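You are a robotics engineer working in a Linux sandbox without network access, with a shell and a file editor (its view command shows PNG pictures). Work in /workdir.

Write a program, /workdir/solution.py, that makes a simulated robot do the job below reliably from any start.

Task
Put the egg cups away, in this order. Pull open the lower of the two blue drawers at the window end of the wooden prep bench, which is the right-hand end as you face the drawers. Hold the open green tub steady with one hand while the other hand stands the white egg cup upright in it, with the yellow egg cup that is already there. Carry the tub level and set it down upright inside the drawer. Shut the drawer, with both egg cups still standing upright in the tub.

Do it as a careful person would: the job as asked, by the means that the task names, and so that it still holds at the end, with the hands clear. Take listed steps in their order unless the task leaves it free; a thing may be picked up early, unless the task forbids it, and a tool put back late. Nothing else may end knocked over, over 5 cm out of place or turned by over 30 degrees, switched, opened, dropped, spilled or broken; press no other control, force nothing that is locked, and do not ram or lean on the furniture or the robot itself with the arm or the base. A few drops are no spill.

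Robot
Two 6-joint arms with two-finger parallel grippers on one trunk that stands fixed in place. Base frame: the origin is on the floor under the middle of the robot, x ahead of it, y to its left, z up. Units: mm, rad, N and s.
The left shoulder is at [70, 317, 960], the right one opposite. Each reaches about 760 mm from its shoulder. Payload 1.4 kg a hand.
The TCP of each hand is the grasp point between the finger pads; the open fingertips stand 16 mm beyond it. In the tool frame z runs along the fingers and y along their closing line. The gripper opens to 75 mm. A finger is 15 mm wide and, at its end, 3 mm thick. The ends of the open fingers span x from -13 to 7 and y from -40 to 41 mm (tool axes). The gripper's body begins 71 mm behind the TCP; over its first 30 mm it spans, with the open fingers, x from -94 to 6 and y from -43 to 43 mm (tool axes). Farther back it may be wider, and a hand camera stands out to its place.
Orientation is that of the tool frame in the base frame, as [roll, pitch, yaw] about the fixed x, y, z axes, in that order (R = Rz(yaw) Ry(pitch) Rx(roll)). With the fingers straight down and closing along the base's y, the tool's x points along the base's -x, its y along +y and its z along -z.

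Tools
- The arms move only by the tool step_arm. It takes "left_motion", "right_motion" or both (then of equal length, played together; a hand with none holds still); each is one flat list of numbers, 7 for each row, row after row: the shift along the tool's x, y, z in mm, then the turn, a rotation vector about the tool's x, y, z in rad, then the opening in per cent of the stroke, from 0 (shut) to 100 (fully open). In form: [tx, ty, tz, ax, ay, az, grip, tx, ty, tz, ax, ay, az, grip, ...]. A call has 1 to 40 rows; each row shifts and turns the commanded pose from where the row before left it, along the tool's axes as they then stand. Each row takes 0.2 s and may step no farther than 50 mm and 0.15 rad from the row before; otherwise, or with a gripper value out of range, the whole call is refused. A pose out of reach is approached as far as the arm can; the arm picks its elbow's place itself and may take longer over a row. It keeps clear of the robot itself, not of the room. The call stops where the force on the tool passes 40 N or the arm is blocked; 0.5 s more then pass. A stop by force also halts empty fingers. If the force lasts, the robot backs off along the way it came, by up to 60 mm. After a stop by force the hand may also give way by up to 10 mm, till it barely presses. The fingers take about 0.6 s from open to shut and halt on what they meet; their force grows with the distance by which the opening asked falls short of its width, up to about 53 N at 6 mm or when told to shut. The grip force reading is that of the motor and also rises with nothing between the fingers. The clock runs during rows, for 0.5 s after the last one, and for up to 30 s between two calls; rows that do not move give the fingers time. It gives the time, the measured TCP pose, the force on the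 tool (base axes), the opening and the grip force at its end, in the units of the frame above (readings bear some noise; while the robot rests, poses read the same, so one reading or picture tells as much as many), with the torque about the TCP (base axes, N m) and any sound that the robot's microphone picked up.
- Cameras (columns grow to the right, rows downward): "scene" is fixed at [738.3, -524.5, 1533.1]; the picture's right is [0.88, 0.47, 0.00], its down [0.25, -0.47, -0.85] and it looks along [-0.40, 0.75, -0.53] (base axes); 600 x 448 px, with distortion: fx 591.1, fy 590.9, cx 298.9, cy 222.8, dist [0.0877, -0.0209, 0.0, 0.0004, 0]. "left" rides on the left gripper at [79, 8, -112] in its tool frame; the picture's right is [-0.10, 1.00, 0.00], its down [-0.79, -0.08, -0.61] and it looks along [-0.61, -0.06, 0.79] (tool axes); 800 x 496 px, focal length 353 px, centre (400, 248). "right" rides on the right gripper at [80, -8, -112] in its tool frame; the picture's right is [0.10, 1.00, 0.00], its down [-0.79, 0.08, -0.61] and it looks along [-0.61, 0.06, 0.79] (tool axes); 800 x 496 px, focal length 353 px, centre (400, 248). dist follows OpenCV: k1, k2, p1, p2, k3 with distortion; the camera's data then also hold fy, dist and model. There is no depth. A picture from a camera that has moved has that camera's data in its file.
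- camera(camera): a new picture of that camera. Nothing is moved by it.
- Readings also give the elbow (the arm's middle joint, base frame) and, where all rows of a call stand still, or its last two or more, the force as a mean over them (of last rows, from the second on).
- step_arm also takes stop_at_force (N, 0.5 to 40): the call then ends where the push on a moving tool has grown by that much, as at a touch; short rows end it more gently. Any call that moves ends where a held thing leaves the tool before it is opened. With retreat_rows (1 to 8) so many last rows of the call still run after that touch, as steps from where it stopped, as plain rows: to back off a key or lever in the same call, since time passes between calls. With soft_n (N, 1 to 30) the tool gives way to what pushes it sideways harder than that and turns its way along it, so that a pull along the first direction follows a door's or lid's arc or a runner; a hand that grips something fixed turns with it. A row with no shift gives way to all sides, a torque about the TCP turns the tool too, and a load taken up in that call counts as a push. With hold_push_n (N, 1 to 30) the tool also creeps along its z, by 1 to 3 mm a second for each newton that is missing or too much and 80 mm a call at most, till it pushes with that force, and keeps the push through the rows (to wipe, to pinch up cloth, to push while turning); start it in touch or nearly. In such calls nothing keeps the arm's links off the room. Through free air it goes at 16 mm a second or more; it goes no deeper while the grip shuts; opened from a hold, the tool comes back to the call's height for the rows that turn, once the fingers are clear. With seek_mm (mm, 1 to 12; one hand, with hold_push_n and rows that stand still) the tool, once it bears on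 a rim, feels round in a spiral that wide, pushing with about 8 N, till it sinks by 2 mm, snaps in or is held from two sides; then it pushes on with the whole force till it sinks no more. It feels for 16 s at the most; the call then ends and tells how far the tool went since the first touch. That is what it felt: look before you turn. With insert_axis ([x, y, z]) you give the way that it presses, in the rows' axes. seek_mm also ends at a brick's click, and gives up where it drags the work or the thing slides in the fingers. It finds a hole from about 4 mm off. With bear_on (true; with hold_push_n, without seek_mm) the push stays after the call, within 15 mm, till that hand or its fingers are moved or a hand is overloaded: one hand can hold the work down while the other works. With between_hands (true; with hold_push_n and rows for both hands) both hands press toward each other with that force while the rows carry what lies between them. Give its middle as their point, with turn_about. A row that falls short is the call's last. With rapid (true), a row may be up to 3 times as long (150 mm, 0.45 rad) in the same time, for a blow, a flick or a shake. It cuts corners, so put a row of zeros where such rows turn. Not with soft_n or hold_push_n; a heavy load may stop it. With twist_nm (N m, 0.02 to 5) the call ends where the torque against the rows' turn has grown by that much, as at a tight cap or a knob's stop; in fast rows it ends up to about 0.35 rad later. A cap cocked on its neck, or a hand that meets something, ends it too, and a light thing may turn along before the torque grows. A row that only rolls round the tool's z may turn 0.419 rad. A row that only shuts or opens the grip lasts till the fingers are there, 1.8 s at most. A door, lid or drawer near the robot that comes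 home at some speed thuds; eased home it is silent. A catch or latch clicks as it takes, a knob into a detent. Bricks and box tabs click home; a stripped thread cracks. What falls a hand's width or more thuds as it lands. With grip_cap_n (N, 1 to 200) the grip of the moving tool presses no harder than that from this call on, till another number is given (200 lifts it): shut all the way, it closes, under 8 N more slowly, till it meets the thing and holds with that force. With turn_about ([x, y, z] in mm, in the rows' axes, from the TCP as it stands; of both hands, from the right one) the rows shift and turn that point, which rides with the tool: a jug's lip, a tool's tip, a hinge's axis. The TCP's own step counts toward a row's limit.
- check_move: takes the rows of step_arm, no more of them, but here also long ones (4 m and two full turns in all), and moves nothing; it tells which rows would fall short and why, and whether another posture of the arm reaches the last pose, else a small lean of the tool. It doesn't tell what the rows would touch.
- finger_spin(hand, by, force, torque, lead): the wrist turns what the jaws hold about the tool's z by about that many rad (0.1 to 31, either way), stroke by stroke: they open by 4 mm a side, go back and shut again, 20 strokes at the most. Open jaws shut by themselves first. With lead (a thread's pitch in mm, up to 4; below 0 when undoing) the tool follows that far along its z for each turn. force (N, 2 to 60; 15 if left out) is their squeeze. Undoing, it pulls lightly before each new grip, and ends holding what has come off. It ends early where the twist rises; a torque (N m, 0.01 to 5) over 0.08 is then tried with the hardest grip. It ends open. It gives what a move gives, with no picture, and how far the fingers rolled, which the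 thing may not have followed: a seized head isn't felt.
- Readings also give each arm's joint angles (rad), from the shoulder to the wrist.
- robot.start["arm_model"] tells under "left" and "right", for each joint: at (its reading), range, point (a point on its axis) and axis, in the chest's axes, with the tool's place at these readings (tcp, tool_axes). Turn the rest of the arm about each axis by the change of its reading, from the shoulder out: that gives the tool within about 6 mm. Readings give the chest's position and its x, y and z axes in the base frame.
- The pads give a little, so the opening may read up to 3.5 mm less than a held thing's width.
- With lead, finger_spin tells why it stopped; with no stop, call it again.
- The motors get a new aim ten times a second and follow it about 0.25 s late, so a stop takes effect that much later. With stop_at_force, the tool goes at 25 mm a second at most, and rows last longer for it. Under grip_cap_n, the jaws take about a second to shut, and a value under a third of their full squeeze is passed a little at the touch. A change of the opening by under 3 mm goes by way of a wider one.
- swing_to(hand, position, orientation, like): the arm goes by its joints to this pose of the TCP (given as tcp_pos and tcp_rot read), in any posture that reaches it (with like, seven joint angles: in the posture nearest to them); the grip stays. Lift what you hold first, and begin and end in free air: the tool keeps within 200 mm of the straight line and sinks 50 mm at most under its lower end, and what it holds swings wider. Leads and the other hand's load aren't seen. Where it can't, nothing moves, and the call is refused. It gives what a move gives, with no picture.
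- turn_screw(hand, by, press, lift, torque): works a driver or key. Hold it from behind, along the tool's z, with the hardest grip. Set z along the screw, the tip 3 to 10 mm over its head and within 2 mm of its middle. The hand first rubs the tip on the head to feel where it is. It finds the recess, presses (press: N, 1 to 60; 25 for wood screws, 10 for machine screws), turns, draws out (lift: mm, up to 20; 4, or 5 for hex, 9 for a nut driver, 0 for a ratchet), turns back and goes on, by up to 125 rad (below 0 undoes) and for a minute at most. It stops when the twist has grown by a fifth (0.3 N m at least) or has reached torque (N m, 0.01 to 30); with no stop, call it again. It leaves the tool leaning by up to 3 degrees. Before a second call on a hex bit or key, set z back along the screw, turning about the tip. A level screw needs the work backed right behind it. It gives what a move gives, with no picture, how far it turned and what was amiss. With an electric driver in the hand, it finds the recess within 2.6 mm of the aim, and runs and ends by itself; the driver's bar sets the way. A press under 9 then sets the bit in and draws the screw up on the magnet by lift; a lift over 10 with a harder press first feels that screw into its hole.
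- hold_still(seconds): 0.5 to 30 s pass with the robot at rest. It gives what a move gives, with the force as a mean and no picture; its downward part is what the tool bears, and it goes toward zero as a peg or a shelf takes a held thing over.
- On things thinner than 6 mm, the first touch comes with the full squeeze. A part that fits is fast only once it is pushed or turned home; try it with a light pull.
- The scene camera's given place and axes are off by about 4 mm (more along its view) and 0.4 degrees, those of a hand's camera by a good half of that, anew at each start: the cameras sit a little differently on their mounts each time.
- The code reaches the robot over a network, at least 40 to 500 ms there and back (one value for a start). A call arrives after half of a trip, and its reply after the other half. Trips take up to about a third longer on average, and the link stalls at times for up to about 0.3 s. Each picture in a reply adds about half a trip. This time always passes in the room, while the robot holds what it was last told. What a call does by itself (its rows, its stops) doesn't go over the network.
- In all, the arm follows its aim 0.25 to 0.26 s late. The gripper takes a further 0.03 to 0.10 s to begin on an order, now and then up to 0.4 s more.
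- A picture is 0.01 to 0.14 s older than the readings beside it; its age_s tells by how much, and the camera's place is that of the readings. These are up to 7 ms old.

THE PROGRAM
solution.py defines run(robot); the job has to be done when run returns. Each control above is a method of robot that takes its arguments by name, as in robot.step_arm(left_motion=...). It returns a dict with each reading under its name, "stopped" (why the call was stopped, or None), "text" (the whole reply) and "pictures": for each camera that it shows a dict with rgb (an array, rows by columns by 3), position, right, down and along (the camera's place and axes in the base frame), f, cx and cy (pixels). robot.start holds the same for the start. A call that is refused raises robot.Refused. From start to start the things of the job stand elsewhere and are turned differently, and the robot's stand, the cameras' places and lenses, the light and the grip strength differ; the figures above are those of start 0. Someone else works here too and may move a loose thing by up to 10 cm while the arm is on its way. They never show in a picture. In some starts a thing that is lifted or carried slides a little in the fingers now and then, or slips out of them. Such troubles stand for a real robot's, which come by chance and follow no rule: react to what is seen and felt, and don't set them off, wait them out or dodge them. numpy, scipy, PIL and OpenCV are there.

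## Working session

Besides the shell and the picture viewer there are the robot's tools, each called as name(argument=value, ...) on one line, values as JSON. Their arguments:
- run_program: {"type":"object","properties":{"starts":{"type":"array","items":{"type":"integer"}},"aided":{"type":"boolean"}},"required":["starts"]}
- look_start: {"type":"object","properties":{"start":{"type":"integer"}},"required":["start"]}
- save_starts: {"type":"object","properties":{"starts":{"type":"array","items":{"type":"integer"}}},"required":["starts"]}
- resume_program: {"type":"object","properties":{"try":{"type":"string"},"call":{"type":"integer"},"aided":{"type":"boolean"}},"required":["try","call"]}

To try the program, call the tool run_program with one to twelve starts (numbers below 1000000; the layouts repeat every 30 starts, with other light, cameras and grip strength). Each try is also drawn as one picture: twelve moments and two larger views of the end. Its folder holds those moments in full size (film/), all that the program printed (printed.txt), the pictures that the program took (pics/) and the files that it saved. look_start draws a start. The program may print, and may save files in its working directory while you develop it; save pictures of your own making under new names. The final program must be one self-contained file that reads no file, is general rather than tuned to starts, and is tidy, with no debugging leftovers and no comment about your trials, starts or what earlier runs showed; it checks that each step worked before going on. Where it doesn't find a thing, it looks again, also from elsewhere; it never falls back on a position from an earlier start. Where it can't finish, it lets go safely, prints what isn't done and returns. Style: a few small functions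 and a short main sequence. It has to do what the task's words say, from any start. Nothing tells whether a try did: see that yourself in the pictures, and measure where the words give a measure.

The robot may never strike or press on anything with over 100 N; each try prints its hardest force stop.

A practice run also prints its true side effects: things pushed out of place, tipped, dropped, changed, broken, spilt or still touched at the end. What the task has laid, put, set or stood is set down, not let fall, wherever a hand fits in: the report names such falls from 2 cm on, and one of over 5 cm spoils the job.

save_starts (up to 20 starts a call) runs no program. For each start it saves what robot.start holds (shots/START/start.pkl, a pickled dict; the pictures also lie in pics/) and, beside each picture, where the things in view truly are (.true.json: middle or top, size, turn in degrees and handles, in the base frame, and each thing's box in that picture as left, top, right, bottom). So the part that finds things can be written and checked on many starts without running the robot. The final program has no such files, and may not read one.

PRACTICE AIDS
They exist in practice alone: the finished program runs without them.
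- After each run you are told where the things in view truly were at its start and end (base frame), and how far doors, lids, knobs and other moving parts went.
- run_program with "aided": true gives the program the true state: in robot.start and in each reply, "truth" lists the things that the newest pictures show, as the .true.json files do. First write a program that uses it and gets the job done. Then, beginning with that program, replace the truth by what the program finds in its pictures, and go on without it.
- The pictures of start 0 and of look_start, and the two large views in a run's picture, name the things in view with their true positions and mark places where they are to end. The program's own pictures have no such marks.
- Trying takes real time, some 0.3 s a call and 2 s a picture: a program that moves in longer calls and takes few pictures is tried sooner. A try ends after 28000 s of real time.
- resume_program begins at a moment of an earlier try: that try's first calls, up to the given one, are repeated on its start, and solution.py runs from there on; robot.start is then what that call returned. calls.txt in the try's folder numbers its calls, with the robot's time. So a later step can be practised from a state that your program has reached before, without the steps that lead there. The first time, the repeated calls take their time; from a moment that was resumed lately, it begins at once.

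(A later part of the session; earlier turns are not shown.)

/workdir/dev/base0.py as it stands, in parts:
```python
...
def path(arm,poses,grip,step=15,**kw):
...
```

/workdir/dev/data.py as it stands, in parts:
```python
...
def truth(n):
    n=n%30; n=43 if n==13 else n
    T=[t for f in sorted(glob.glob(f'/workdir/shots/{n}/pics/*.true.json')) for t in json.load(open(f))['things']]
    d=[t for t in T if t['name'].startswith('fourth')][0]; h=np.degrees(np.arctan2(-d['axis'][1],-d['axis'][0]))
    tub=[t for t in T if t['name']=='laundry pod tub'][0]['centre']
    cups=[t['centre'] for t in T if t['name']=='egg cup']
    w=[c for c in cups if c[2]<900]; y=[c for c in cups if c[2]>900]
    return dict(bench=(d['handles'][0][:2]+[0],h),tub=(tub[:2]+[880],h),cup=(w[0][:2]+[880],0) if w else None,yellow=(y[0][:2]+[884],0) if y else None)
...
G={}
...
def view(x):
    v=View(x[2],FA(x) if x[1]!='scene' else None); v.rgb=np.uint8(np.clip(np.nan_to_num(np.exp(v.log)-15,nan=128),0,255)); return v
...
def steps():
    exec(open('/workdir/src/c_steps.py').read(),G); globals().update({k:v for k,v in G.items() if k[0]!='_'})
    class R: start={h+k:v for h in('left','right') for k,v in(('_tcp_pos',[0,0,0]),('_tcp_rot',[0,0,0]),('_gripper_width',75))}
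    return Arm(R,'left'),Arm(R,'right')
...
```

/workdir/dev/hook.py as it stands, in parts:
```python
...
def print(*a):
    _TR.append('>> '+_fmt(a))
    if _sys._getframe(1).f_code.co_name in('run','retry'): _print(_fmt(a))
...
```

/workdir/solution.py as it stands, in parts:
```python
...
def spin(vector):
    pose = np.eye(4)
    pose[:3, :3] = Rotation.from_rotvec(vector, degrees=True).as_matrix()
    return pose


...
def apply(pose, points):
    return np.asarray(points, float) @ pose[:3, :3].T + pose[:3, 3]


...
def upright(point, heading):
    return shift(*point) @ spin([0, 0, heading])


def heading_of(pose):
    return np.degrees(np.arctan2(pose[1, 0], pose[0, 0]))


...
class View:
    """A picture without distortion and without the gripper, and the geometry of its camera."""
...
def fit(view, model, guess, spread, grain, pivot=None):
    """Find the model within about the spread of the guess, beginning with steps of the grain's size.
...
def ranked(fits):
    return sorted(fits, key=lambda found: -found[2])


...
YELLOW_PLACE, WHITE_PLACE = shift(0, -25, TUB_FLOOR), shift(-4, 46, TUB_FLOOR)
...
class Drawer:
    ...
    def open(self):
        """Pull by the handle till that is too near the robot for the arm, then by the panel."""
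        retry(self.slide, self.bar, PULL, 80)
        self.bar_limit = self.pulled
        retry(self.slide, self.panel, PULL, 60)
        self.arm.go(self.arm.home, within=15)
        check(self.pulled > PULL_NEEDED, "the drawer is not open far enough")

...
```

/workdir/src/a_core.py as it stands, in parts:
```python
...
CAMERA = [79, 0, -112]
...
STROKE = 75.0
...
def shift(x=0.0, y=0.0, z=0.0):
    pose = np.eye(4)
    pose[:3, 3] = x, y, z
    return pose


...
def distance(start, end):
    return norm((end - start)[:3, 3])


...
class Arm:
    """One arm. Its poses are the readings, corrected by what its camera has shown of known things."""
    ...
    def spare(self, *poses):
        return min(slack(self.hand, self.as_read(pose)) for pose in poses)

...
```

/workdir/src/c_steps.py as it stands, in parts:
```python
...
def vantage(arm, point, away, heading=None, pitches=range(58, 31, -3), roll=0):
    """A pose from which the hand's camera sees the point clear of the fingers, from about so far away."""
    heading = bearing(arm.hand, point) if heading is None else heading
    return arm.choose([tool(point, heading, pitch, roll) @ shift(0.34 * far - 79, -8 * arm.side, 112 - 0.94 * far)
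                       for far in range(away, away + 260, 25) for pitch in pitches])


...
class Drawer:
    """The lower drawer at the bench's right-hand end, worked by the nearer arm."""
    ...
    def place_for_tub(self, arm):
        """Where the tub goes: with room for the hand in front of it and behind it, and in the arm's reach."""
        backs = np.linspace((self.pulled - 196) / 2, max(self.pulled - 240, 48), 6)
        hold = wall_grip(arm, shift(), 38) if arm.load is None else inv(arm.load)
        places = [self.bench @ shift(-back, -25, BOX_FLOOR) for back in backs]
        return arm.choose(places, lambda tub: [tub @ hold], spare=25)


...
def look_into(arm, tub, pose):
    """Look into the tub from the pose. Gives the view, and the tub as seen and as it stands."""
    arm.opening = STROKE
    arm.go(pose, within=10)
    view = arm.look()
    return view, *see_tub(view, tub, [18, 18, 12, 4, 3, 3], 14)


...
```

View /workdir/dev/m.png

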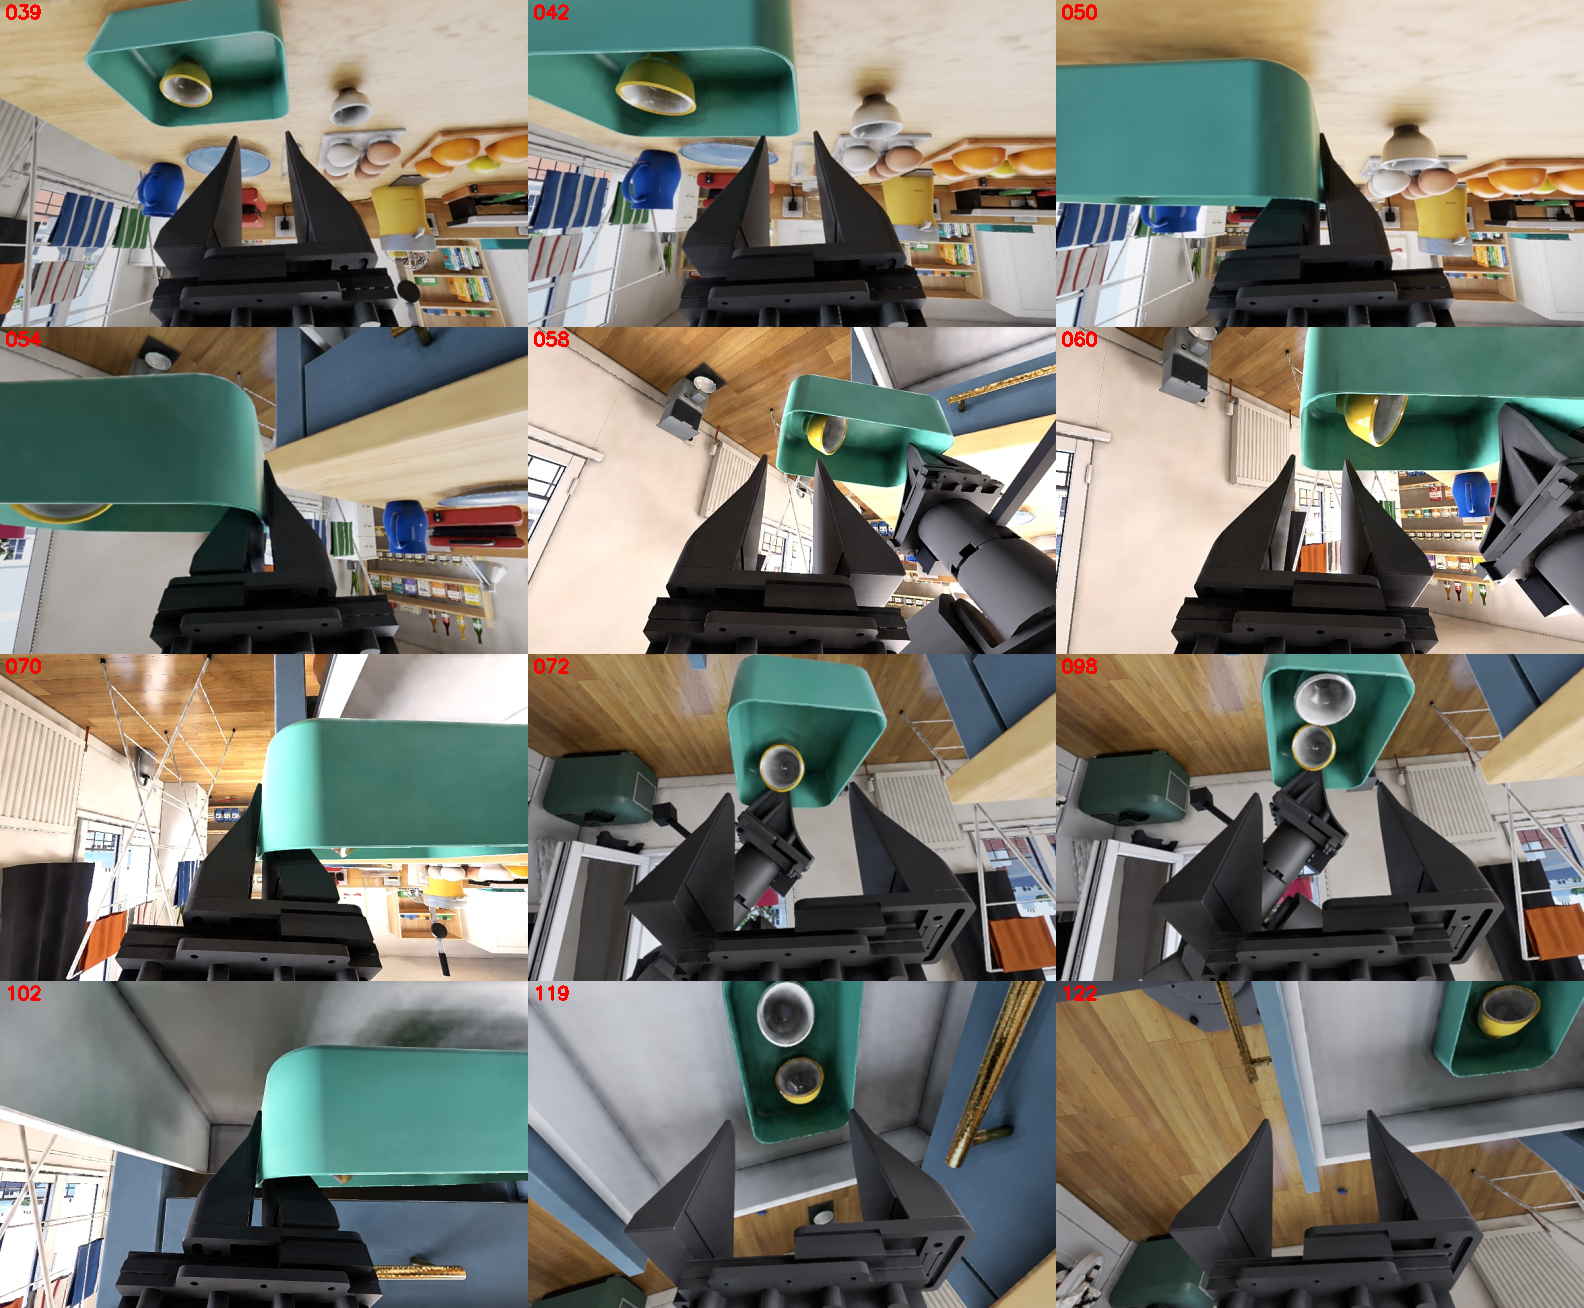

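```bash
cd /workdir && cat dev/mk.sh; cat dev/hook.py | head -80; cat dev/hd.py | head -70; ls src; cat dev/z45.py | head -60
```

```text
#!/bin/sh
cd /workdir; cat src/a_core.py src/b_vision.py src/c_steps.py > solution.py
[ "$1" = final ] || cat dev/hook.py >> solution.py
python -c "import ast;ast.parse(open('solution.py').read())"

# ---- development wrapper
import pickle as _pk, sys as _sys, builtins as _b
_LOG=[]; _run=run; _TR=[]; _print=_b.print; _fit=fit
np.set_printoptions(precision=1,suppress=True,linewidth=200)
def _fmt(a): return ' '.join('%.2f'%x if isinstance(x,(float,np.floating)) else _fmt(x) if isinstance(x,list) else str(x) for x in a)
def print(*a):
    _TR.append('>> '+_fmt(a))
    if _sys._getframe(1).f_code.co_name in('run','retry'): _print(_fmt(a))
def fit(view,model,guess,spread,grain,*a,**k):
    r=_fit(view,model,guess,spread,grain,*a,**k); name=getattr(model,'__name__','?')
    _LOG[-1][3].setdefault('fits',[]).append((name,guess,list(spread),grain,r,apply(r[0],model(apply(inv(r[0]),view.eye))[:,0])))
    _TR.append('   fit %s q %.2f seen %s head %.1f lean %.1f d %s'%(name,r[2],r[0][:3,3],heading_of(r[0]),lean_of(r[0]),(r[0]-guess)[:3,3]))
    return r
def lean_of(pose): return np.degrees(np.arccos(np.clip(pose[2, 2], -1, 1)))
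def _wrap(owner,name,say):
    f=owner[name] if isinstance(owner,dict) else getattr(owner,name)
    def g(*a,**k):
        before=getattr(a[0],'pulled',None); r=f(*a,**k); print(*say(r,before,*a)); return r
    if isinstance(owner,dict): owner[name]=g
    else: setattr(owner,name,g)
_wrap(globals(),'follow_tub',lambda r,b,*a:('slid',r))
_wrap(globals(),'see_cup',lambda r,b,*a:('like',float(r[2])))
_wrap(globals(),'cups_in',lambda r,b,v,t,*a:('cups',[(inv(t)@c)[:3,3] for c in r[:2]]))
_wrap(Drawer,'measure',lambda r,b,d:('front',float(b),d.pulled))
_wrap(Drawer,'slide',lambda r,b,d,*a:('pulled',float(d.pulled)))
class _Spy:
    def __init__(s,r): s.r=r; s.start=r.start; s.Refused=r.Refused; s.last=r.start; s.truth=r.start.get('truth'); s.n=0
    def __getattr__(s,name):
        f=getattr(s.r,name)
        def g(**kw):
            fr=_sys._getframe(1); st=[]
            while fr and fr.f_code.co_name!='run': st+=[fr.f_code.co_name]*(fr.f_code.co_name not in('g','<genexpr>')); fr=fr.f_back
            r=f(**kw); s.truth=r.get('truth',s.truth); s.n+=1
            arm=_sys._getframe(1).f_locals.get('self')
            if name=='camera':
                corr=arm.pose@inv(arm.reading) if isinstance(arm,Arm) else np.eye(4)
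                _LOG.append(('%d:%s'%(len(_LOG),'<'.join(st[1:3])),kw['camera'],r['pictures'][kw['camera']],dict(truth=s.truth,corr=corr,last={k:v for k,v in s.last.items() if k not in('pictures','left','right','scene','truth')})))
                tr=' '.join('%s%s t%s y%s'%(t['name'][:3],[round(c) for c in t['centre']],t.get('tilt'),t.get('yaw')) for t in r.get('truth') or [] if t['name'] in('egg cup','laundry pod tub'))
                _TR.append('  #%d [pic %d %s] %s'%(s.n,len(_LOG)-1,kw['camera'],tr))
            elif name!='check_move':
                s.last=r; h='left' if 'left_motion' in kw else 'right'; lag=''
                if isinstance(arm,Arm): lag=str(np.round(np.array(r[h+'_tcp_pos'])-arm.command[:3,3],1))
                extra=[l for l in r['text'].split('\n') if not l.startswith(('left_','right_','clock','chest','left joints','right joints'))]
                _TR.append(_fmt(['  #%d %.1f %s %s'%(s.n,r['clock'],h[0],'<'.join([x for x in st[1:] if x not in('move',)][:3])),np.array(r[h+'_tcp_pos']).round().astype(int),'lag',lag,'w',str(r[h+'_gripper_width']),r['stopped'] or '',*extra]))
            return r
        return g
def run(robot):
    try: _run(_Spy(robot))
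    finally:
        for x in _LOG:
            x[2]['rgb']=cv2.imencode('.png',x[2]['rgb'])[1]
        _pk.dump(_LOG,open('log.pkl','wb')); open('trace.txt','w').write('\n'.join(_TR)+'\n')
class Done(Exception): pass
def draw_nearer(arm, cup, by):
    arm.grip(6); out=[]
    for k,(ahead,pitch) in enumerate(TRIALS):
        rest=tool([ahead,-2,44],-10,pitch,90)
        try: cup=sight_cup(arm, cup@shift(-45,0,30)@tool([18,-2,44],-10,16,90), cup, 12)
        except Trouble: pass
        w=[t for t in arm.robot.truth if t['name']=='egg cup' and t['centre'][2]>880][0]
        out.append('%s t%d |'%([round(c) for c in w['centre'][:2]],w['tilt']))
        if w['tilt']>20 or k==len(TRIALS)-1: break
        sp=arm.spare(cup@rest)
        a=arm.move(cup@shift(-6,0,22)@rest, cup@shift(z=14)@rest, speed=50)
        touch_down(arm,[0,0,-6],8); p=(inv(cup)@arm.pose)[:3,3].round().astype(int)
        arm.drive([shift(*-35*cup[:3,0])@arm.command],35)
        cup=cup@shift(-28)
        arm.move(shift(z=50)@arm.pose,speed=50)
        out.append('(%d,%d) sp%d %s %s ->'%(ahead,pitch,sp,a[0],p))
    _print(*out); raise Done
_run0=run
def run(robot):
    try: _run0(robot)
    except Done: pass
a_core.py
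b_vision.py
c_steps.py
import sys,pickle,glob,collections,numpy as np
D=collections.defaultdict(list)
for d in [r for p in('01[7-9]','029','033','03[6-9]') for r in glob.glob('/workdir/runs/%s_*'%p)]:
    for x in pickle.load(open(d+'/log.pkl','rb')):
        if 'sight_cup' in x[0]:
            f=x[3]['fits'][0]
            if f[4][2]>0.25: D[f[2][0]].append((round(float(np.linalg.norm((f[4][0]-f[1])[:3,3]))),round(float(f[4][2]),2),d[-3:]))
for k,v in sorted(D.items()): print(k,len(v),sorted(v)[::-1][:10],np.median([a[0] for a in v]))
```

View /workdir/runs/041_start1025/pics/119_left.png

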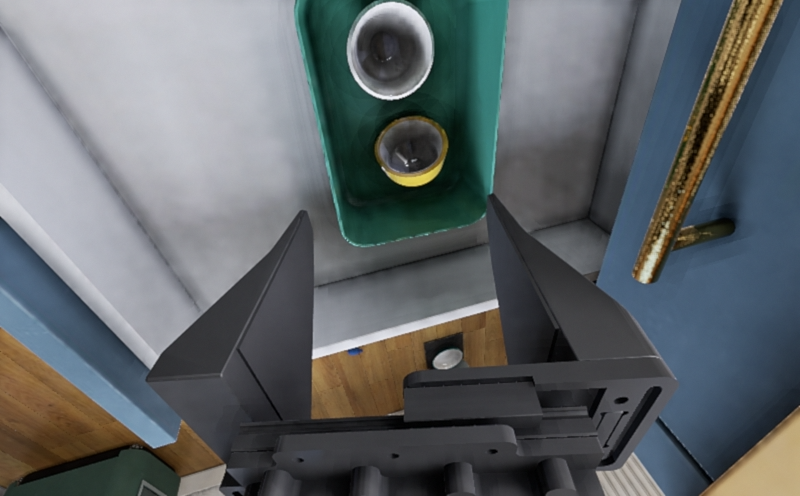

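```bash
cd /workdir && cat > dev/z50.py <<'E'
import sys,json,cv2,numpy as np
sys.path.insert(0,'/workdir')
from solution import *
def load(p):
    d=json.load(open(p+'.json')); d['rgb']=cv2.imread(p+'.png')[...,::-1].copy(); return d
for name,hd in (('119_left',45),('098_left',40),('072_left',40),('122_left',45)):
    pic=load('runs/041_start1025/pics/'+name); v=View(pic)
    # guess: ray through green centroid
    rgb=pic['rgb'].astype(float); m=(rgb[...,1]>1.35*rgb[...,0])&(rgb[...,1]>rgb[...,2]*1.05)&(rgb[...,1]>50)
    ys,xs=np.nonzero(m); ray=inv(v.matrix)@[np.median(xs),np.median(ys),1]
    z=598 if name[:3]>'100' else 815
    p=v.eye+ray*(z+30-v.eye[2])/ray[2]; p[2]=z
    best=ranked(fit(v,tub_model,upright(p,hd),[25,25,15,6,4,4],g) for g in (20,14,10))[0]
    tub=best[0]; print(name,'tub',tub[:3,3].round(),round(heading_of(tub)),round(best[2],2),'eye',apply(inv(tub),v.eye).round())
    for pl in (YELLOW_PLACE,WHITE_PLACE):
        c,_,q=fit(v,cup_in_tub_model,tub@pl,[17,13,1,20,.01,.01],7)
        f=ranked(fit(v,fallen_cup_model,tub@pl@spin([0,0,t]),[17,13,1,20,.01,.01],7) for t in range(0,360,45))[0]
        print('  stand',(inv(tub)@c)[:3,3].round(),round(q,2),' fallen',(inv(tub)@f[0])[:3,3].round(),round(heading_of(inv(tub)@f[0])),round(f[2],2))
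E
python dev/z50.py; cat dev/logm.py; grep -l fallen dev/*.py
```

```text
119_left tub [408. 243. 597.] 41 0.99 eye [-58.  70. 279.]
  stand [  4. -24.   4.] 0.87  fallen [  8. -32.   5.] 114 1.0
  stand [-7. 40.  4.] 0.98  fallen [ 2. 46.  4.] -139 0.68
098_left tub [449.  23. 796.] 37 0.9 eye [-45. 194. 209.]
  stand [-12. -15.   4.] 0.59  fallen [ -5. -36.   5.] 122 0.92
  stand [-8. 45.  5.] 0.96  fallen [-9. 21.  5.] -130 0.67
072_left tub [451.  25. 801.] 36 0.92 eye [-40. 199. 182.]
  stand [-11. -37.   5.] 0.49  fallen [ -5. -35.   6.] 121 1.0
  stand [11. 47.  3.] 0.33  fallen [-7. 19.  6.] -128 0.38
122_left tub [417. 247. 602.] 43 1.0 eye [-210.   55.  303.]
  stand [  3. -24.   4.] 0.48  fallen [  3. -30.   5.] 106 1.0
  stand [-6. 14.  8.] 0.5  fallen [-17.   7.   8.] -97 0.8
import sys; sys.path[:0]=['/workdir/dev']
from data import *
# usage: logm.py cols scale run:idx,idx|tagword ...
cols,sc=int(sys.argv[1]),float(sys.argv[2]); ims=[]
for a in sys.argv[3:]:
    run,_,ids=a.partition(':')
    for d,n,X in logs(run):
        for i,x in enumerate(X):
            if ids and not any(str(i)==k if k.isdigit() else (int(k.split('-')[0])<=i<=int(k.split('-')[1])) if k[0].isdigit() else k in x[0] for k in ids.split(',')): continue
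            v=view(x); im=x[2]['rgb'].copy() if x[1]!='scene' else v.rgb; t=''
            for f in x[3].get('fits',[]):
                t+=' %.2f'%f[4][2]
                for p in v.project(f[5]): cv2.circle(im,np.int32(np.clip(p,-9,900)*8),10,(255,0,0),-1,cv2.LINE_AA,3)
            ims.append(label(cv2.resize(im[:400],None,fx=sc,fy=sc,interpolation=cv2.INTER_AREA),'%d %s%s'%(n,x[0][:14],t)))
mont(ims,cols)
dev/z50.py
```

```bash
cd /workdir && cat dev/data.py; nproc; cat > dev/z51.py <<'E'
import sys; sys.path[:0]=['/workdir/dev']
from data import *
import multiprocessing as mp, glob, pickle
def job(d):
    out=[]
    try: X=pickle.load(open(d+'/log.pkl','rb'))
    except Exception: return out
    for i,x in enumerate(X):
        if 'look_into' not in x[0] or not x[3].get('fits'): continue
        x[2]['rgb']=cv2.imdecode(x[2]['rgb'],1)
        v=view(x)
        ft=[f for f in x[3]['fits'] if f[0]=='tub_model']
        tub=max(ft,key=lambda f:f[4][2])[4][0]
        tr=[(round(t['centre'][2]),t.get('tilt')) for t in x[3]['truth'] or [] if t['name']=='egg cup']
        S=[fit(v,cup_in_tub_model,tub@pl,[17,13,1,20,.01,.01],7) for pl in (YELLOW_PLACE,WHITE_PLACE)]
        F=ranked(fit(v,fallen_cup_model,tub@pl@spin([0,0,t]),[17,13,1,20,.01,.01],7) for pl in (YELLOW_PLACE,WHITE_PLACE) for t in range(0,360,45))
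        r=[]
        for c,_,q in S:
            near=[f[2] for f in F if distance(f[0],c)<39]
            r+=[q,max(near,default=0)]
        out.append((d[14:],i,x[0].split(':')[1],x[1],apply(inv(tub),v.eye).round(),np.round(r,2),tr))
    return out
if __name__=='__main__':
    ds=[r for p in('029','033','03[4-9]','040') for r in sorted(glob.glob('/workdir/runs/%s_*'%p))]
    R=sum(mp.Pool(4).map(job,ds),[]); pickle.dump(R,open('dev/z51.pkl','wb'))
    for r in R: print(*r)
E
time python dev/z51.py 2>&1 | cut -c1-170 | tail -130
```

```text
import pickle,glob,json,cv2,numpy as np
def logs(pat):
    for d in sorted(glob.glob('/workdir/runs/'+pat)):
        try: X=pickle.load(open(d+'/log.pkl','rb'))
        except FileNotFoundError: continue
        for x in X:
            if x[2]['rgb'].ndim<3: x[2]['rgb']=cv2.imdecode(x[2]['rgb'],1)
        yield d.split('/')[-1],int(d.split('start')[-1]),X
def truth(n):
    n=n%30; n=43 if n==13 else n
    T=[t for f in sorted(glob.glob(f'/workdir/shots/{n}/pics/*.true.json')) for t in json.load(open(f))['things']]
    d=[t for t in T if t['name'].startswith('fourth')][0]; h=np.degrees(np.arctan2(-d['axis'][1],-d['axis'][0]))
    tub=[t for t in T if t['name']=='laundry pod tub'][0]['centre']
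    cups=[t['centre'] for t in T if t['name']=='egg cup']
    w=[c for c in cups if c[2]<900]; y=[c for c in cups if c[2]>900]
    return dict(bench=(d['handles'][0][:2]+[0],h),tub=(tub[:2]+[880],h),cup=(w[0][:2]+[880],0) if w else None,yellow=(y[0][:2]+[884],0) if y else None)
def shots():
    for d in sorted(glob.glob('/workdir/shots/*'),key=lambda s:int(s.split('/')[-1])):
        s=pickle.load(open(d+'/start.pkl','rb')); yield int(d.split('/')[-1]),s.get('pictures',s)
def mont(ims,cols,out='/workdir/dev/m.png'):
    h=max(i.shape[0] for i in ims); w=max(i.shape[1] for i in ims); M=np.zeros((h*((len(ims)+cols-1)//cols),w*cols,3),np.uint8)
    for k,i in enumerate(ims): M[k//cols*h:k//cols*h+i.shape[0],k%cols*w:k%cols*w+i.shape[1]]=i
    cv2.imwrite(out,M[...,::-1])
def crop(rgb,c,r,size):
    return cv2.warpAffine(rgb,np.array([[size/2/r,0,size/2-c[0]*size/2/r],[0,size/2/r,size/2-c[1]*size/2/r]]),(size,size),flags=cv2.INTER_CUBIC)
import sys
G={}
exec(open('/workdir/src/a_core.py').read()+open('/workdir/src/b_vision.py').read(),G); globals().update({k:v for k,v in G.items() if k[0]!='_'})
class FA:
    def __init__(s,x):
        s.hand=x[1]; Arm.take(s,x[3]['last']); s.pose=x[3]['corr']@s.reading
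def view(x):
    v=View(x[2],FA(x) if x[1]!='scene' else None); v.rgb=np.uint8(np.clip(np.nan_to_num(np.exp(v.log)-15,nan=128),0,255)); return v
def draw(v,model,pose,col=(255,0,0),im=None):
    im=v.rgb.copy() if im is None else im
    for p in v.project(apply(pose,model(apply(inv(pose),v.eye))[:,0])): cv2.circle(im,np.int32(np.clip(p,-9,900)*8),10,col,-1,cv2.LINE_AA,3)
    return im
def label(im,t): cv2.putText(im,t,(3,14),0,.5,(255,0,255),1,cv2.LINE_AA); return im
np.set_printoptions(precision=1,suppress=True,linewidth=200)
def steps():
    exec(open('/workdir/src/c_steps.py').read(),G); globals().update({k:v for k,v in G.items() if k[0]!='_'})
    class R: start={h+k:v for h in('left','right') for k,v in(('_tcp_pos',[0,0,0]),('_tcp_rot',[0,0,0]),('_gripper_width',75))}
    return Arm(R,'left'),Arm(R,'right')
def pitch_of(p): return np.degrees(np.arcsin(-p[2,2]))
2
multiprocessing.pool.RemoteTraceback: 
"""
Traceback (most recent call last):
  File "/workdir/dev/z51.py", line 15, in job
    S=[fit(v,cup_in_tub_model,tub@pl,[17,13,1,20,.01,.01],7) for pl in (YELLOW_PLACE,WHITE_PLACE)]
                                                                        ^^^^^^^^^^^^
NameError: name 'YELLOW_PLACE' is not defined
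"""

The above exception was the direct cause of the following exception:

Traceback (most recent call last):
  File "/workdir/dev/z51.py", line 25, in <module>
    R=sum(mp.Pool(4).map(job,ds),[]); pickle.dump(R,open('dev/z51.pkl','wb'))
          ~~~~~~~~~~~~~~^^^^^^^^
NameError: name 'YELLOW_PLACE' is not defined
real	0m1.848s
user	0m1.792s
sys	0m0.908s
```

```bash
cd /workdir && sed -i 's/^import multiprocessing as mp, glob, pickle/import multiprocessing as mp, glob, pickle\nYELLOW_PLACE, WHITE_PLACE = shift(0, -25, TUB_FLOOR), shift(-4, 46, TUB_FLOOR)/; s/mp.Pool(4)/mp.Pool(2)/' dev/z51.py && time OMP_NUM_THREADS=1 OPENBLAS_NUM_THREADS=1 python dev/z51.py 2>&1 | cut -c1-150 | tail -130
```

```text
033_start133 18 look_into<<genexpr> left [-45. 200. 210.] [1.  0.8 1.  0.6] [(830, 1), (829, 1)]
033_start133 20 look_into<check_cups left [-69.  97. 289.] [1.  1.  0.9 0.8] [(620, 0), (620, 0)]
033_start150 18 look_into<<genexpr> left [-49. 201. 206.] [0.9 0.8 1.  0.6] [(834, 3), (831, 3)]
033_start150 20 look_into<check_cups left [-63.  95. 283.] [1.  1.  1.  0.8] [(620, 0), (620, 0)]
033_start151 15 look_into<<genexpr> left [-20. 202. 208.] [0.9 0.8 0.9 0.6] [(830, 2), (832, 2)]
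033_start151 17 look_into<check_cups right [-49. -95. 283.] [0.9 0.8 1.  0.8] [(620, 0), (620, 0)]
033_start152 15 look_into<<genexpr> left [-38. 201. 204.] [1.  0.7 0.9 0.7] [(826, 2), (828, 2)]
033_start152 17 look_into<check_cups right [-58. -91. 280.] [1.  1.  1.  0.8] [(620, 0), (620, 0)]
033_start157 15 look_into<<genexpr> left [-44. 199. 209.] [1.  0.8 1.  0.7] [(835, 0), (835, 0)]
033_start157 17 look_into<check_cups right [-57. -95. 289.] [1.  0.9 1.  0.8] [(620, 0), (620, 0)]
033_start159 18 look_into<<genexpr> left [-24. 201. 209.] [1.  0.8 0.9 0.6] [(828, 1), (829, 1)]
033_start159 20 look_into<check_cups right [ -55. -107.  282.] [1.  1.  1.  0.8] [(620, 0), (620, 0)]
033_start163 18 look_into<<genexpr> left [-48. 202. 204.] [0.9 0.8 1.  0.6] [(834, 1), (833, 1)]
033_start163 20 look_into<check_cups left [-66.  98. 289.] [1.  1.  1.  0.7] [(620, 0), (620, 0)]
033_start169 18 look_into<<genexpr> left [-36. 204. 207.] [0.9 0.7 1.  0.6] [(824, 2), (825, 2)]
033_start169 20 look_into<check_cups right [-59. -91. 285.] [1.  0.9 1.  0.9] [(620, 0), (620, 0)]
034_start151 0 look_into right [-49. -98. 280.] [1.  0.8 1.  0.8] [(620, 0), (620, 0)]
034_start151 1 look_into<check_cups right [-62. -86. 278.] [0.7 1.  1.  0.8] [(620, 0), (622, 60)]
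034_start151 2 look_into<check_cups right [-64. -95. 307.] [1.  0.8 1.  0.9] [(620, 0), (620, 0)]
034_start151 3 look_into right [-62. -86. 286.] [1.  0.8 1.  0.8] [(620, 0), (620, 0)]
034_start151 4 look_into<check_cups right [-78. -80. 289.] [0.3 1.  1.  0.9] [(620, 0), (622, 59)]
034_start151 5 look_into<check_cups right [-80. -92. 308.] [1.  0.9 1.  0.8] [(620, 0), (620, 0)]
034_start151 6 look_into right [-79. -85. 287.] [1.  0.8 1.  0.8] [(620, 0), (620, 0)]
034_start151 7 look_into<check_cups right [-61. -98. 288.] [1.  0.8 1.  0.8] [(620, 0), (620, 0)]
034_start151 8 look_into right [-64. -99. 279.] [1.  0.8 1.  0.9] [(620, 0), (620, 0)]
034_start151 9 look_into<check_cups right [-60. -83. 281.] [0.6 1.  1.  0.8] [(620, 0), (622, 60)]
034_start151 10 look_into<check_cups right [ -42. -129.  216.] [0.7 0.7 0.7 0.6] [(620, 0), (620, 0)]
034_start151 11 look_into<check_cups right [-50. -83. 254.] [1.  0.7 1.  0.8] [(620, 0), (620, 0)]
034_start151 12 look_into right [-59. -86. 282.] [1.  0.8 1.  0.8] [(620, 0), (620, 0)]
034_start151 13 look_into<check_cups right [-60. -87. 279.] [1.  0.8 1.  0.9] [(620, 0), (620, 0)]
034_start151 14 look_into right [-60. -88. 279.] [1.  0.9 1.  0.8] [(620, 0), (620, 0)]
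034_start151 15 look_into<check_cups right [-60. -98. 279.] [1.  0.8 1.  0.8] [(620, 0), (620, 0)]
035_start151 0 look_into right [-50. -98. 280.] [1.  0.9 1.  0.8] [(620, 0), (620, 0)]
035_start151 1 look_into<check_cups right [-57. -85. 288.] [0.6 1.  1.  0.9] [(620, 0), (622, 60)]
035_start151 2 look_into<check_cups right [-70. -88. 306.] [1.  0.8 1.  0.9] [(620, 0), (620, 0)]
035_start151 3 look_into right [-57. -87. 287.] [1.  0.8 1.  0.9] [(620, 0), (620, 0)]
035_start151 4 look_into<check_cups right [-82. -88. 284.] [1.  0.8 1.  0.8] [(620, 0), (620, 0)]
035_start151 5 look_into right [-84. -87. 282.] [1.  0.8 1.  0.8] [(620, 0), (620, 0)]
035_start151 6 look_into<check_cups right [ -78. -103.  278.] [1.  0.9 1.  0.8] [(620, 0), (620, 0)]
035_start151 7 look_into right [ -79. -103.  278.] [1.  0.9 1.  0.9] [(620, 0), (620, 0)]
035_start151 8 look_into<check_cups right [-56. -96. 279.] [0.7 1.  1.  0.8] [(620, 0), (622, 60)]
035_start151 9 look_into<check_cups right [-66. -94. 308.] [1.  0.9 1.  0.9] [(620, 0), (620, 0)]
035_start151 10 look_into right [-53. -96. 289.] [1.  0.8 1.  0.8] [(620, 0), (620, 0)]
035_start151 11 look_into<check_cups right [-79. -79. 279.] [0.9 0.7 1.  0.8] [(620, 0), (620, 0)]
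035_start151 12 look_into right [-74. -76. 282.] [0.9 0.8 1.  0.9] [(620, 0), (620, 0)]
035_start151 13 look_into<check_cups right [-55. -97. 298.] [1.  0.8 0.6 1. ] [(622, 60), (620, 0)]
035_start151 14 look_into<check_cups right [ -62. -107.  306.] [1.  1.  1.  0.9] [(620, 0), (620, 0)]
035_start151 15 look_into right [-58. -97. 301.] [1.  0.8 1.  0.9] [(620, 0), (620, 0)]
035_start151 16 look_into<check_cups right [-57. -94. 280.] [0.6 1.  1.  0.8] [(620, 0), (622, 60)]
035_start151 17 look_into<check_cups right [-63. -98. 309.] [1.  1.  1.  0.9] [(620, 0), (620, 0)]
035_start151 18 look_into right [-55. -94. 289.] [1.  0.8 1.  0.8] [(620, 0), (620, 0)]
035_start151 19 look_into<check_cups right [-60. -89. 279.] [0.7 1.  1.  0.8] [(620, 0), (622, 58)]
035_start151 20 look_into<check_cups right [-67. -91. 309.] [1.  1.  1.  0.9] [(620, 0), (621, 3)]
035_start151 21 look_into right [-58. -89. 288.] [1.  0.9 1.  0.9] [(620, 0), (621, 3)]
035_start151 22 look_into<check_cups right [-64. -89. 278.] [1.  1.  1.  0.8] [(620, 0), (621, 2)]
036_start153 15 look_into<stand_cup left [-32. 201. 200.] [0.9 0.7 0.9 0.7] [(832, 2), (832, 2)]
036_start153 17 look_into<check_cups right [-51. -95. 281.] [1.  0.8 1.  1. ] [(620, 0), (620, 0)]
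036_start154 15 look_into<stand_cup left [-33. 201. 206.] [1.  0.8 0.9 0.6] [(832, 1), (833, 1)]
036_start154 17 look_into<check_cups right [-58. -94. 287.] [1.  0.8 1.  0.8] [(620, 0), (620, 0)]
036_start155 26 look_into<stand_cup left [-48. 195. 203.] [0.9 0.7 0.7 0.6] [(833, 2), (834, 2)]
036_start155 28 look_into<check_cups left [-59.  83. 279.] [1.  1.  1.  0.7] [(620, 0), (620, 0)]
036_start156 15 look_into<stand_cup left [-40. 199. 208.] [1.  0.7 0.9 0.6] [(831, 1), (831, 1)]
036_start156 17 look_into<check_cups right [-54. -95. 284.] [1.  0.8 1.  0.8] [(620, 0), (620, 0)]
036_start158 30 look_into<stand_cup left [-42. 201. 206.] [1.  0.7 0.9 0.6] [(832, 1), (831, 1)]
036_start158 32 look_into<check_cups right [-55. -97. 291.] [1.  0.9 1.  0.9] [(620, 0), (620, 0)]
036_start160 15 look_into<stand_cup left [-32. 201. 210.] [1.  0.7 0.9 0.7] [(835, 0), (834, 0)]
036_start160 17 look_into<check_cups right [-56. -98. 289.] [1.  0.9 1.  0.9] [(620, 0), (620, 0)]
036_start161 20 look_into<stand_cup left [-46. 196. 202.] [0.8 0.7 0.9 0.6] [(831, 3), (834, 3)]
036_start161 22 look_into<check_cups left [-58.  87. 284.] [1.  1.  0.9 0.7] [(620, 0), (620, 0)]
036_start162 15 look_into<stand_cup left [-36. 202. 207.] [1.  0.7 0.9 0.7] [(835, 0), (835, 0)]
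036_start162 17 look_into<check_cups right [-51. -97. 286.] [1.  0.8 1.  0.8] [(620, 0), (620, 0)]
036_start164 19 look_into<stand_cup left [-44. 197. 207.] [0.8 0.7 0.9 0.6] [(817, 3), (821, 3)]
036_start164 21 look_into<check_cups left [-56.  74. 280.] [1.  1.  1.  0.7] [(620, 0), (620, 0)]
036_start165 15 look_into<stand_cup left [-34. 201. 208.] [1.  0.7 1.  0.6] [(825, 2), (827, 2)]
036_start165 17 look_into<check_cups right [-54. -92. 284.] [1.  0.9 1.  0.8] [(620, 0), (620, 0)]
036_start166 15 look_into<stand_cup left [-38. 199. 206.] [1.  0.7 0.9 0.7] [(829, 2), (832, 2)]
036_start166 17 look_into<check_cups right [-51. -86. 277.] [1.  0.7 1.  0.8] [(620, 0), (620, 0)]
036_start167 15 look_into<stand_cup left [-21. 203. 205.] [0.9 0.8 0.9 0.6] [(827, 2), (829, 2)]
036_start167 17 look_into<check_cups right [-48. -97. 278.] [1.  0.8 1.  1. ] [(620, 0), (620, 0)]
037_start170 15 look_into<stand_cup left [-37. 203. 211.] [0.9 0.7 0.9 0.8] [(832, 1), (833, 1)]
037_start170 17 look_into<check_cups right [-57. -94. 281.] [1.  0.9 1.  0.8] [(620, 0), (620, 0)]
037_start172 15 look_into<stand_cup left [-21. 203. 206.] [0.9 0.7 1.  0.6] [(834, 1), (833, 1)]
037_start172 17 look_into<check_cups right [-54. -95. 280.] [1.  0.9 1.  0.9] [(620, 0), (620, 0)]
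037_start173 15 look_into<stand_cup left [-37. 198. 209.] [1.  0.8 0.9 0.7] [(836, 1), (836, 1)]
037_start173 17 look_into<check_cups right [-76. -94. 295.] [1.  1.  1.  0.9] [(620, 0), (620, 0)]
037_start174 15 look_into<stand_cup left [-40. 200. 206.] [1.  0.7 0.9 0.8] [(832, 1), (832, 1)]
037_start174 17 look_into<check_cups right [-57. -92. 287.] [1.  0.8 1.  0.8] [(620, 0), (620, 0)]
037_start175 15 look_into<stand_cup left [-33. 202. 205.] [0.9 0.7 0.9 0.7] [(835, 0), (836, 0)]
037_start175 17 look_into<check_cups right [-60. -93. 289.] [1.  0.9 1.  0.9] [(620, 0), (620, 0)]
037_start176 18 look_into<stand_cup left [-48. 196. 203.] [0.9 0.7 1.  0.6] [(833, 2), (833, 2)]
037_start176 20 look_into<check_cups left [-51.  90. 275.] [1.  1.  0.9 0.8] [(620, 0), (620, 0)]
037_start177 15 look_into<stand_cup left [-24. 202. 208.] [0.9 0.8 0.9 0.6] [(825, 2), (827, 2)]
037_start177 17 look_into<check_cups right [-50. -92. 280.] [1.  0.8 1.  0.9] [(620, 0), (620, 0)]
037_start178 19 look_into<stand_cup left [-38. 200. 207.] [1.  0.7 0.9 0.8] [(828, 2), (829, 2)]
037_start178 21 look_into<check_cups right [-53. -90. 286.] [1.  0.9 1.  0.8] [(620, 0), (620, 0)]
037_start179 15 look_into<stand_cup left [-39. 197. 206.] [1.  0.7 1.  0.6] [(825, 1), (826, 1)]
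037_start179 17 look_into<check_cups right [-55. -92. 290.] [1.  0.9 1.  0.9] [(620, 0), (620, 0)]
037_start191 18 look_into<stand_cup left [-40. 194. 207.] [1.  0.8 0.8 0.6] [(824, 4), (829, 4)]
037_start191 20 look_into<check_cups left [-57.  87. 286.] [1.  1.  0.9 0.7] [(620, 0), (620, 0)]
037_start221 18 look_into<stand_cup left [-47. 194. 207.] [0.8 0.8 0.8 0.6] [(826, 4), (831, 4)]
037_start221 20 look_into<check_cups left [-57.  86. 285.] [1.  1.  1.  0.7] [(620, 0), (620, 0)]
040_start178 15 look_into<stand_cup left [-39. 199. 206.] [1.  0.7 0.9 0.8] [(831, 1), (831, 1)]
040_start178 17 look_into<check_cups right [-57. -88. 286.] [1.  0.9 1.  0.9] [(620, 0), (620, 0)]
040_start185 18 look_into<stand_cup left [-46. 195. 203.] [0.9 0.7 1.  0.6] [(829, 1), (831, 1)]
040_start185 20 look_into<check_cups left [-56.  84. 281.] [1.  1.  1.  0.7] [(620, 0), (620, 0)]
040_start194 18 look_into<stand_cup left [-48. 198. 205.] [1.  0.7 1.  0.6] [(825, 3), (828, 3)]
040_start194 20 look_into<check_cups left [-52.  90. 278.] [1.  1.  1.  0.8] [(620, 0), (620, 0)]
040_start199 18 look_into<stand_cup left [-38. 200. 204.] [1.  0.7 1.  0.7] [(825, 2), (826, 2)]
040_start199 20 look_into<check_cups right [-58. -94. 279.] [1.  1.  1.  0.9] [(620, 0), (620, 0)]
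040_start229 18 look_into<stand_cup left [-37. 200. 209.] [1.  0.8 0.9 0.8] [(831, 1), (832, 1)]
040_start229 20 look_into<check_cups right [-53. -95. 280.] [1.  0.9 1.  0.9] [(620, 0), (620, 0)]
040_start321 18 look_into<stand_cup left [-38. 199. 204.] [1.  0.7 1.  0.8] [(823, 1), (824, 1)]
040_start321 20 look_into<check_cups right [-51. -91. 284.] [1.  0.8 1.  1. ] [(620, 0), (620, 0)]
040_start351 18 look_into<stand_cup left [-38. 200. 205.] [0.9 0.7 0.9 0.6] [(829, 2), (830, 2)]
040_start351 20 look_into<check_cups right [-54. -93. 282.] [1.  0.8 1.  1. ] [(620, 0), (620, 0)]
040_start381 18 look_into<stand_cup left [-41. 197. 205.] [0.9 0.7 0.9 0.7] [(830, 1), (830, 1)]
040_start381 20 look_into<check_cups right [-50. -94. 282.] [1.  0.9 1.  1. ] [(620, 0), (620, 0)]
real	5m37.350s
user	10m10.919s
sys	0m30.007s
```

```bash
cd /workdir && cat > dev/z52.py <<'E'
import sys; sys.path[:0]=['/workdir/dev']
import data
from data import *
L,R=steps(); globals().update({k:v for k,v in data.G.items() if k[0]!='_'})
for n in range(30):
    t=truth(n); bench=upright(*t['bench'])
    d=Drawer([L,R],bench); arm=d.arm
    for pulled in (290,360):
        d.pulled=pulled; tub=d.place_for_tub(R); mid=tub@shift(z=40)
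        v=vantage(arm,mid[:3,3],260,heading_of(tub),(76,72,68),90*arm.side)
        out=[]
        for lean in (0,20,25,30):
            p=mid@spin([lean*arm.side,0,0])@inv(mid)@v
            out+=[round(arm.spare(p)),round(arm.spare(shift(z=150)@p))]
        p=mid@spin([25*arm.side,0,0])@inv(mid)@v
        print(n,arm.hand[0],pulled,out,apply(inv(tub)@p,CAMERA).round(),(inv(bench)@p)[:3,3].round())
E
python dev/z52.py
```

```text
0 l 290 [154, 100, 46, -16, 20, -83, -36, -93] [-67. -19. 291.] [-90. -70. 757.]
0 l 360 [134, 101, 67, -4, 39, -39, 1, -103] [-67. -19. 291.] [-152.  -70.  757.]
1 r 290 [159, 132, 136, 80, 116, 64, 95, 46] [-67.  19. 291.] [-87.  20. 757.]
1 r 360 [125, 135, 117, 84, 115, 68, 113, 51] [-67.  19. 291.] [-122.   20.  757.]
2 r 290 [138, 95, 65, 37, 45, 11, 24, -24] [-67.  19. 291.] [-87.  20. 757.]
2 r 360 [167, 119, 89, 50, 68, 28, 46, 2] [-67.  19. 291.] [-122.   20.  757.]
3 r 290 [138, 95, 65, 37, 45, 11, 24, -24] [-67.  19. 291.] [-87.  20. 757.]
3 r 360 [167, 119, 89, 50, 68, 28, 46, 2] [-67.  19. 291.] [-122.   20.  757.]
4 r 290 [110, 70, 29, -21, 7, -53, -15, -62] [-67.  19. 291.] [-87.  20. 757.]
4 r 360 [137, 94, 51, 12, 29, -27, 6, -69] [-67.  19. 291.] [-122.   20.  757.]
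5 l 290 [143, 101, 63, -5, 36, -43, -4, -101] [-67. -19. 291.] [-90. -70. 757.]
5 l 360 [120, 101, 71, -3, 44, -36, 6, -89] [-67. -19. 291.] [-122.  -70.  757.]
6 r 290 [138, 95, 65, 37, 45, 11, 24, -24] [-67.  19. 291.] [-87.  20. 757.]
6 r 360 [167, 119, 89, 50, 68, 28, 46, 2] [-67.  19. 291.] [-122.   20.  757.]
7 r 290 [95, 56, 28, -10, 10, -39, -10, -47] [-67.  19. 291.] [-87.  20. 757.]
7 r 360 [125, 84, 54, 27, 35, -1, 14, -55] [-67.  19. 291.] [-122.   20.  757.]
8 r 290 [69, 33, -6, -34, -26, -46, -46, -62] [-67.  19. 291.] [-87.  20. 757.]
8 r 360 [98, 59, 19, -41, -3, -49, -24, -59] [-67.  19. 291.] [-122.   20.  757.]
9 r 290 [159, 122, 99, 54, 78, 33, 55, 8] [-67.  19. 291.] [-87.  20. 757.]
9 r 360 [125, 127, 117, 61, 98, 40, 75, 18] [-67.  19. 291.] [-122.   20.  757.]
10 r 290 [162, 117, 99, 68, 81, 51, 61, 31] [-67.  19. 291.] [-87.  20. 757.]
10 r 360 [174, 129, 125, 78, 106, 61, 85, 42] [-67.  19. 291.] [-122.   20.  757.]
11 l 290 [110, 70, -12, -71, -27, -81, -53, -92] [-67. -19. 291.] [-90. -70. 757.]
11 l 360 [134, 83, 19, -81, -35, -91, -47, -101] [-67. -19. 291.] [-152.  -70.  757.]
12 r 290 [110, 70, 29, -21, 7, -53, -15, -62] [-67.  19. 291.] [-87.  20. 757.]
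12 r 360 [137, 94, 51, 12, 29, -27, 6, -69] [-67.  19. 291.] [-122.   20.  757.]
13 l 290 [143, 115, 92, 27, 66, 0, 40, -31] [-67. -19. 291.] [-90. -70. 757.]
13 l 360 [94, 113, 117, 30, 90, 6, 60, -20] [-67. -19. 291.] [-160.  -70.  757.]
14 l 290 [107, 114, 111, 30, 84, 5, 58, -21] [-67. -19. 291.] [-90. -70. 757.]
14 l 360 [85, 112, 120, 30, 92, 6, 61, -19] [-67. -19. 291.] [-122.  -70.  757.]
15 r 290 [138, 95, 65, 37, 45, 11, 24, -24] [-67.  19. 291.] [-87.  20. 757.]
15 r 360 [167, 119, 89, 50, 68, 28, 46, 2] [-67.  19. 291.] [-122.   20.  757.]
16 r 290 [162, 117, 99, 68, 81, 51, 61, 31] [-67.  19. 291.] [-87.  20. 757.]
16 r 360 [174, 129, 125, 78, 106, 61, 85, 42] [-67.  19. 291.] [-122.   20.  757.]
17 r 290 [148, 104, 60, 19, 37, -13, 14, -73] [-67.  19. 291.] [-87.  20. 757.]
17 r 360 [125, 115, 80, 31, 56, 3, 32, -30] [-67.  19. 291.] [-122.   20.  757.]
18 r 290 [95, 56, 28, -10, 10, -39, -10, -47] [-67.  19. 291.] [-87.  20. 757.]
18 r 360 [125, 84, 54, 27, 35, -1, 14, -55] [-67.  19. 291.] [-122.   20.  757.]
19 r 290 [110, 70, 29, -21, 7, -53, -15, -62] [-67.  19. 291.] [-87.  20. 757.]
19 r 360 [137, 94, 51, 12, 29, -27, 6, -69] [-67.  19. 291.] [-122.   20.  757.]
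20 r 290 [162, 117, 99, 68, 81, 51, 61, 31] [-67.  19. 291.] [-87.  20. 757.]
20 r 360 [174, 129, 125, 78, 106, 61, 85, 42] [-67.  19. 291.] [-122.   20.  757.]
21 r 290 [138, 95, 65, 37, 45, 11, 24, -24] [-67.  19. 291.] [-87.  20. 757.]
21 r 360 [167, 119, 89, 50, 68, 28, 46, 2] [-67.  19. 291.] [-122.   20.  757.]
22 r 290 [148, 104, 60, 19, 37, -13, 14, -73] [-67.  19. 291.] [-87.  20. 757.]
22 r 360 [125, 115, 80, 31, 56, 3, 32, -30] [-67.  19. 291.] [-122.   20.  757.]
23 r 290 [138, 95, 65, 37, 45, 11, 24, -24] [-67.  19. 291.] [-87.  20. 757.]
23 r 360 [167, 119, 89, 50, 68, 28, 46, 2] [-67.  19. 291.] [-122.   20.  757.]
24 r 290 [162, 117, 99, 68, 81, 51, 61, 31] [-67.  19. 291.] [-87.  20. 757.]
24 r 360 [174, 129, 125, 78, 106, 61, 85, 42] [-67.  19. 291.] [-122.   20.  757.]
25 r 290 [138, 95, 65, 37, 45, 11, 24, -24] [-67.  19. 291.] [-87.  20. 757.]
25 r 360 [167, 119, 89, 50, 68, 28, 46, 2] [-67.  19. 291.] [-122.   20.  757.]
26 l 290 [154, 100, 46, -16, 20, -83, -36, -93] [-67. -19. 291.] [-90. -70. 757.]
26 l 360 [134, 101, 67, -4, 39, -39, 1, -103] [-67. -19. 291.] [-152.  -70.  757.]
27 r 290 [159, 122, 99, 54, 78, 33, 55, 8] [-67.  19. 291.] [-87.  20. 757.]
27 r 360 [125, 127, 117, 61, 98, 40, 75, 18] [-67.  19. 291.] [-122.   20.  757.]
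28 r 290 [162, 117, 99, 68, 81, 51, 61, 31] [-67.  19. 291.] [-87.  20. 757.]
28 r 360 [174, 129, 125, 78, 106, 61, 85, 42] [-67.  19. 291.] [-122.   20.  757.]
29 r 290 [116, 76, 60, 32, 43, 20, 25, -7] [-67.  19. 291.] [-87.  20. 757.]
29 r 360 [148, 105, 87, 58, 69, 45, 51, 23] [-67.  19. 291.] [-122.   20.  757.]
```

```bash
cd /workdir && python - <<'E'
import pickle,numpy as np
R=pickle.load(open('dev/z51.pkl','rb'))
ok=[r for r in R if r[4][2]>260 and all(t[1]<10 for t in r[6])]
print(len(ok),sorted(min(r[5][0],r[5][2]).item() for r in ok)[:14])
for r in R:
    if any(t[1]>10 for t in r[6]): print(r[0],r[1],[float(x) for x in r[5]])
E
cp solution.py dev/final_041.py
cat > dev/hv.py <<'E'
def run(robot):
    arm=Arm(robot,'left'); tub=upright([408,243,598],42)
    arm.opening=STROKE
    for dx,dy in (-30,68),(-22,50),(-40,90),(-50,112),(-67,30),(-67,-20),(-67,0),(-50,30):
        # eye offset from the fallen cup
        mid=tub@shift(z=40); cup=np.array([8,-32,0.])
        eye=cup+[dx,dy,250]
        pitch=90-np.degrees(np.arctan2(-eye[0],250)); pitch=min(pitch,81)
        v=vantage(arm,mid[:3,3],260,heading_of(tub),(pitch,),90)
        lean=20-np.degrees(np.arctan2(eye[1],250))
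        p=mid@spin([lean,0,0])@inv(mid)@v
        view,seen,_=look_into(arm,tub,p)
        out=[]
        for pl in (YELLOW_PLACE,WHITE_PLACE):
            c,_,q=fit(view,cup_in_tub_model,seen@pl,[17,13,1,20,.01,.01],7)
            f=ranked(fit(view,fallen_cup_model,seen@pl@spin([0,0,t]),[17,13,1,20,.01,.01],7) for t in range(0,360,45))[0]
            e=apply(inv(seen),view.eye)-(inv(seen)@c)[:3,3]-[0,0,36]
            out+=['polar %d az %d stand %.2f fallen %.2f dir %d |'%(np.degrees(np.arctan2(norm(e[:2]),e[2])),np.degrees(np.arctan2(e[1],e[0])),q,f[2],heading_of(inv(seen)@f[0]))]
        print(*out)
E
cat src/a_core.py src/b_vision.py src/c_steps.py dev/hv.py > solution.py
```

```text
68 [0.94, 0.94, 0.95, 0.95, 0.95, 0.95, 0.95, 0.96, 0.96, 0.97, 0.97, 0.98, 0.98, 0.98]
034_start151 1 [0.65, 0.99, 1.0, 0.83]
034_start151 4 [0.28, 0.97, 1.0, 0.86]
034_start151 9 [0.55, 1.0, 1.0, 0.85]
035_start151 1 [0.63, 0.99, 1.0, 0.87]
035_start151 8 [0.68, 0.99, 1.0, 0.83]
035_start151 13 [1.0, 0.85, 0.64, 0.97]
035_start151 16 [0.58, 0.96, 1.0, 0.83]
035_start151 19 [0.71, 0.96, 1.0, 0.81]
```

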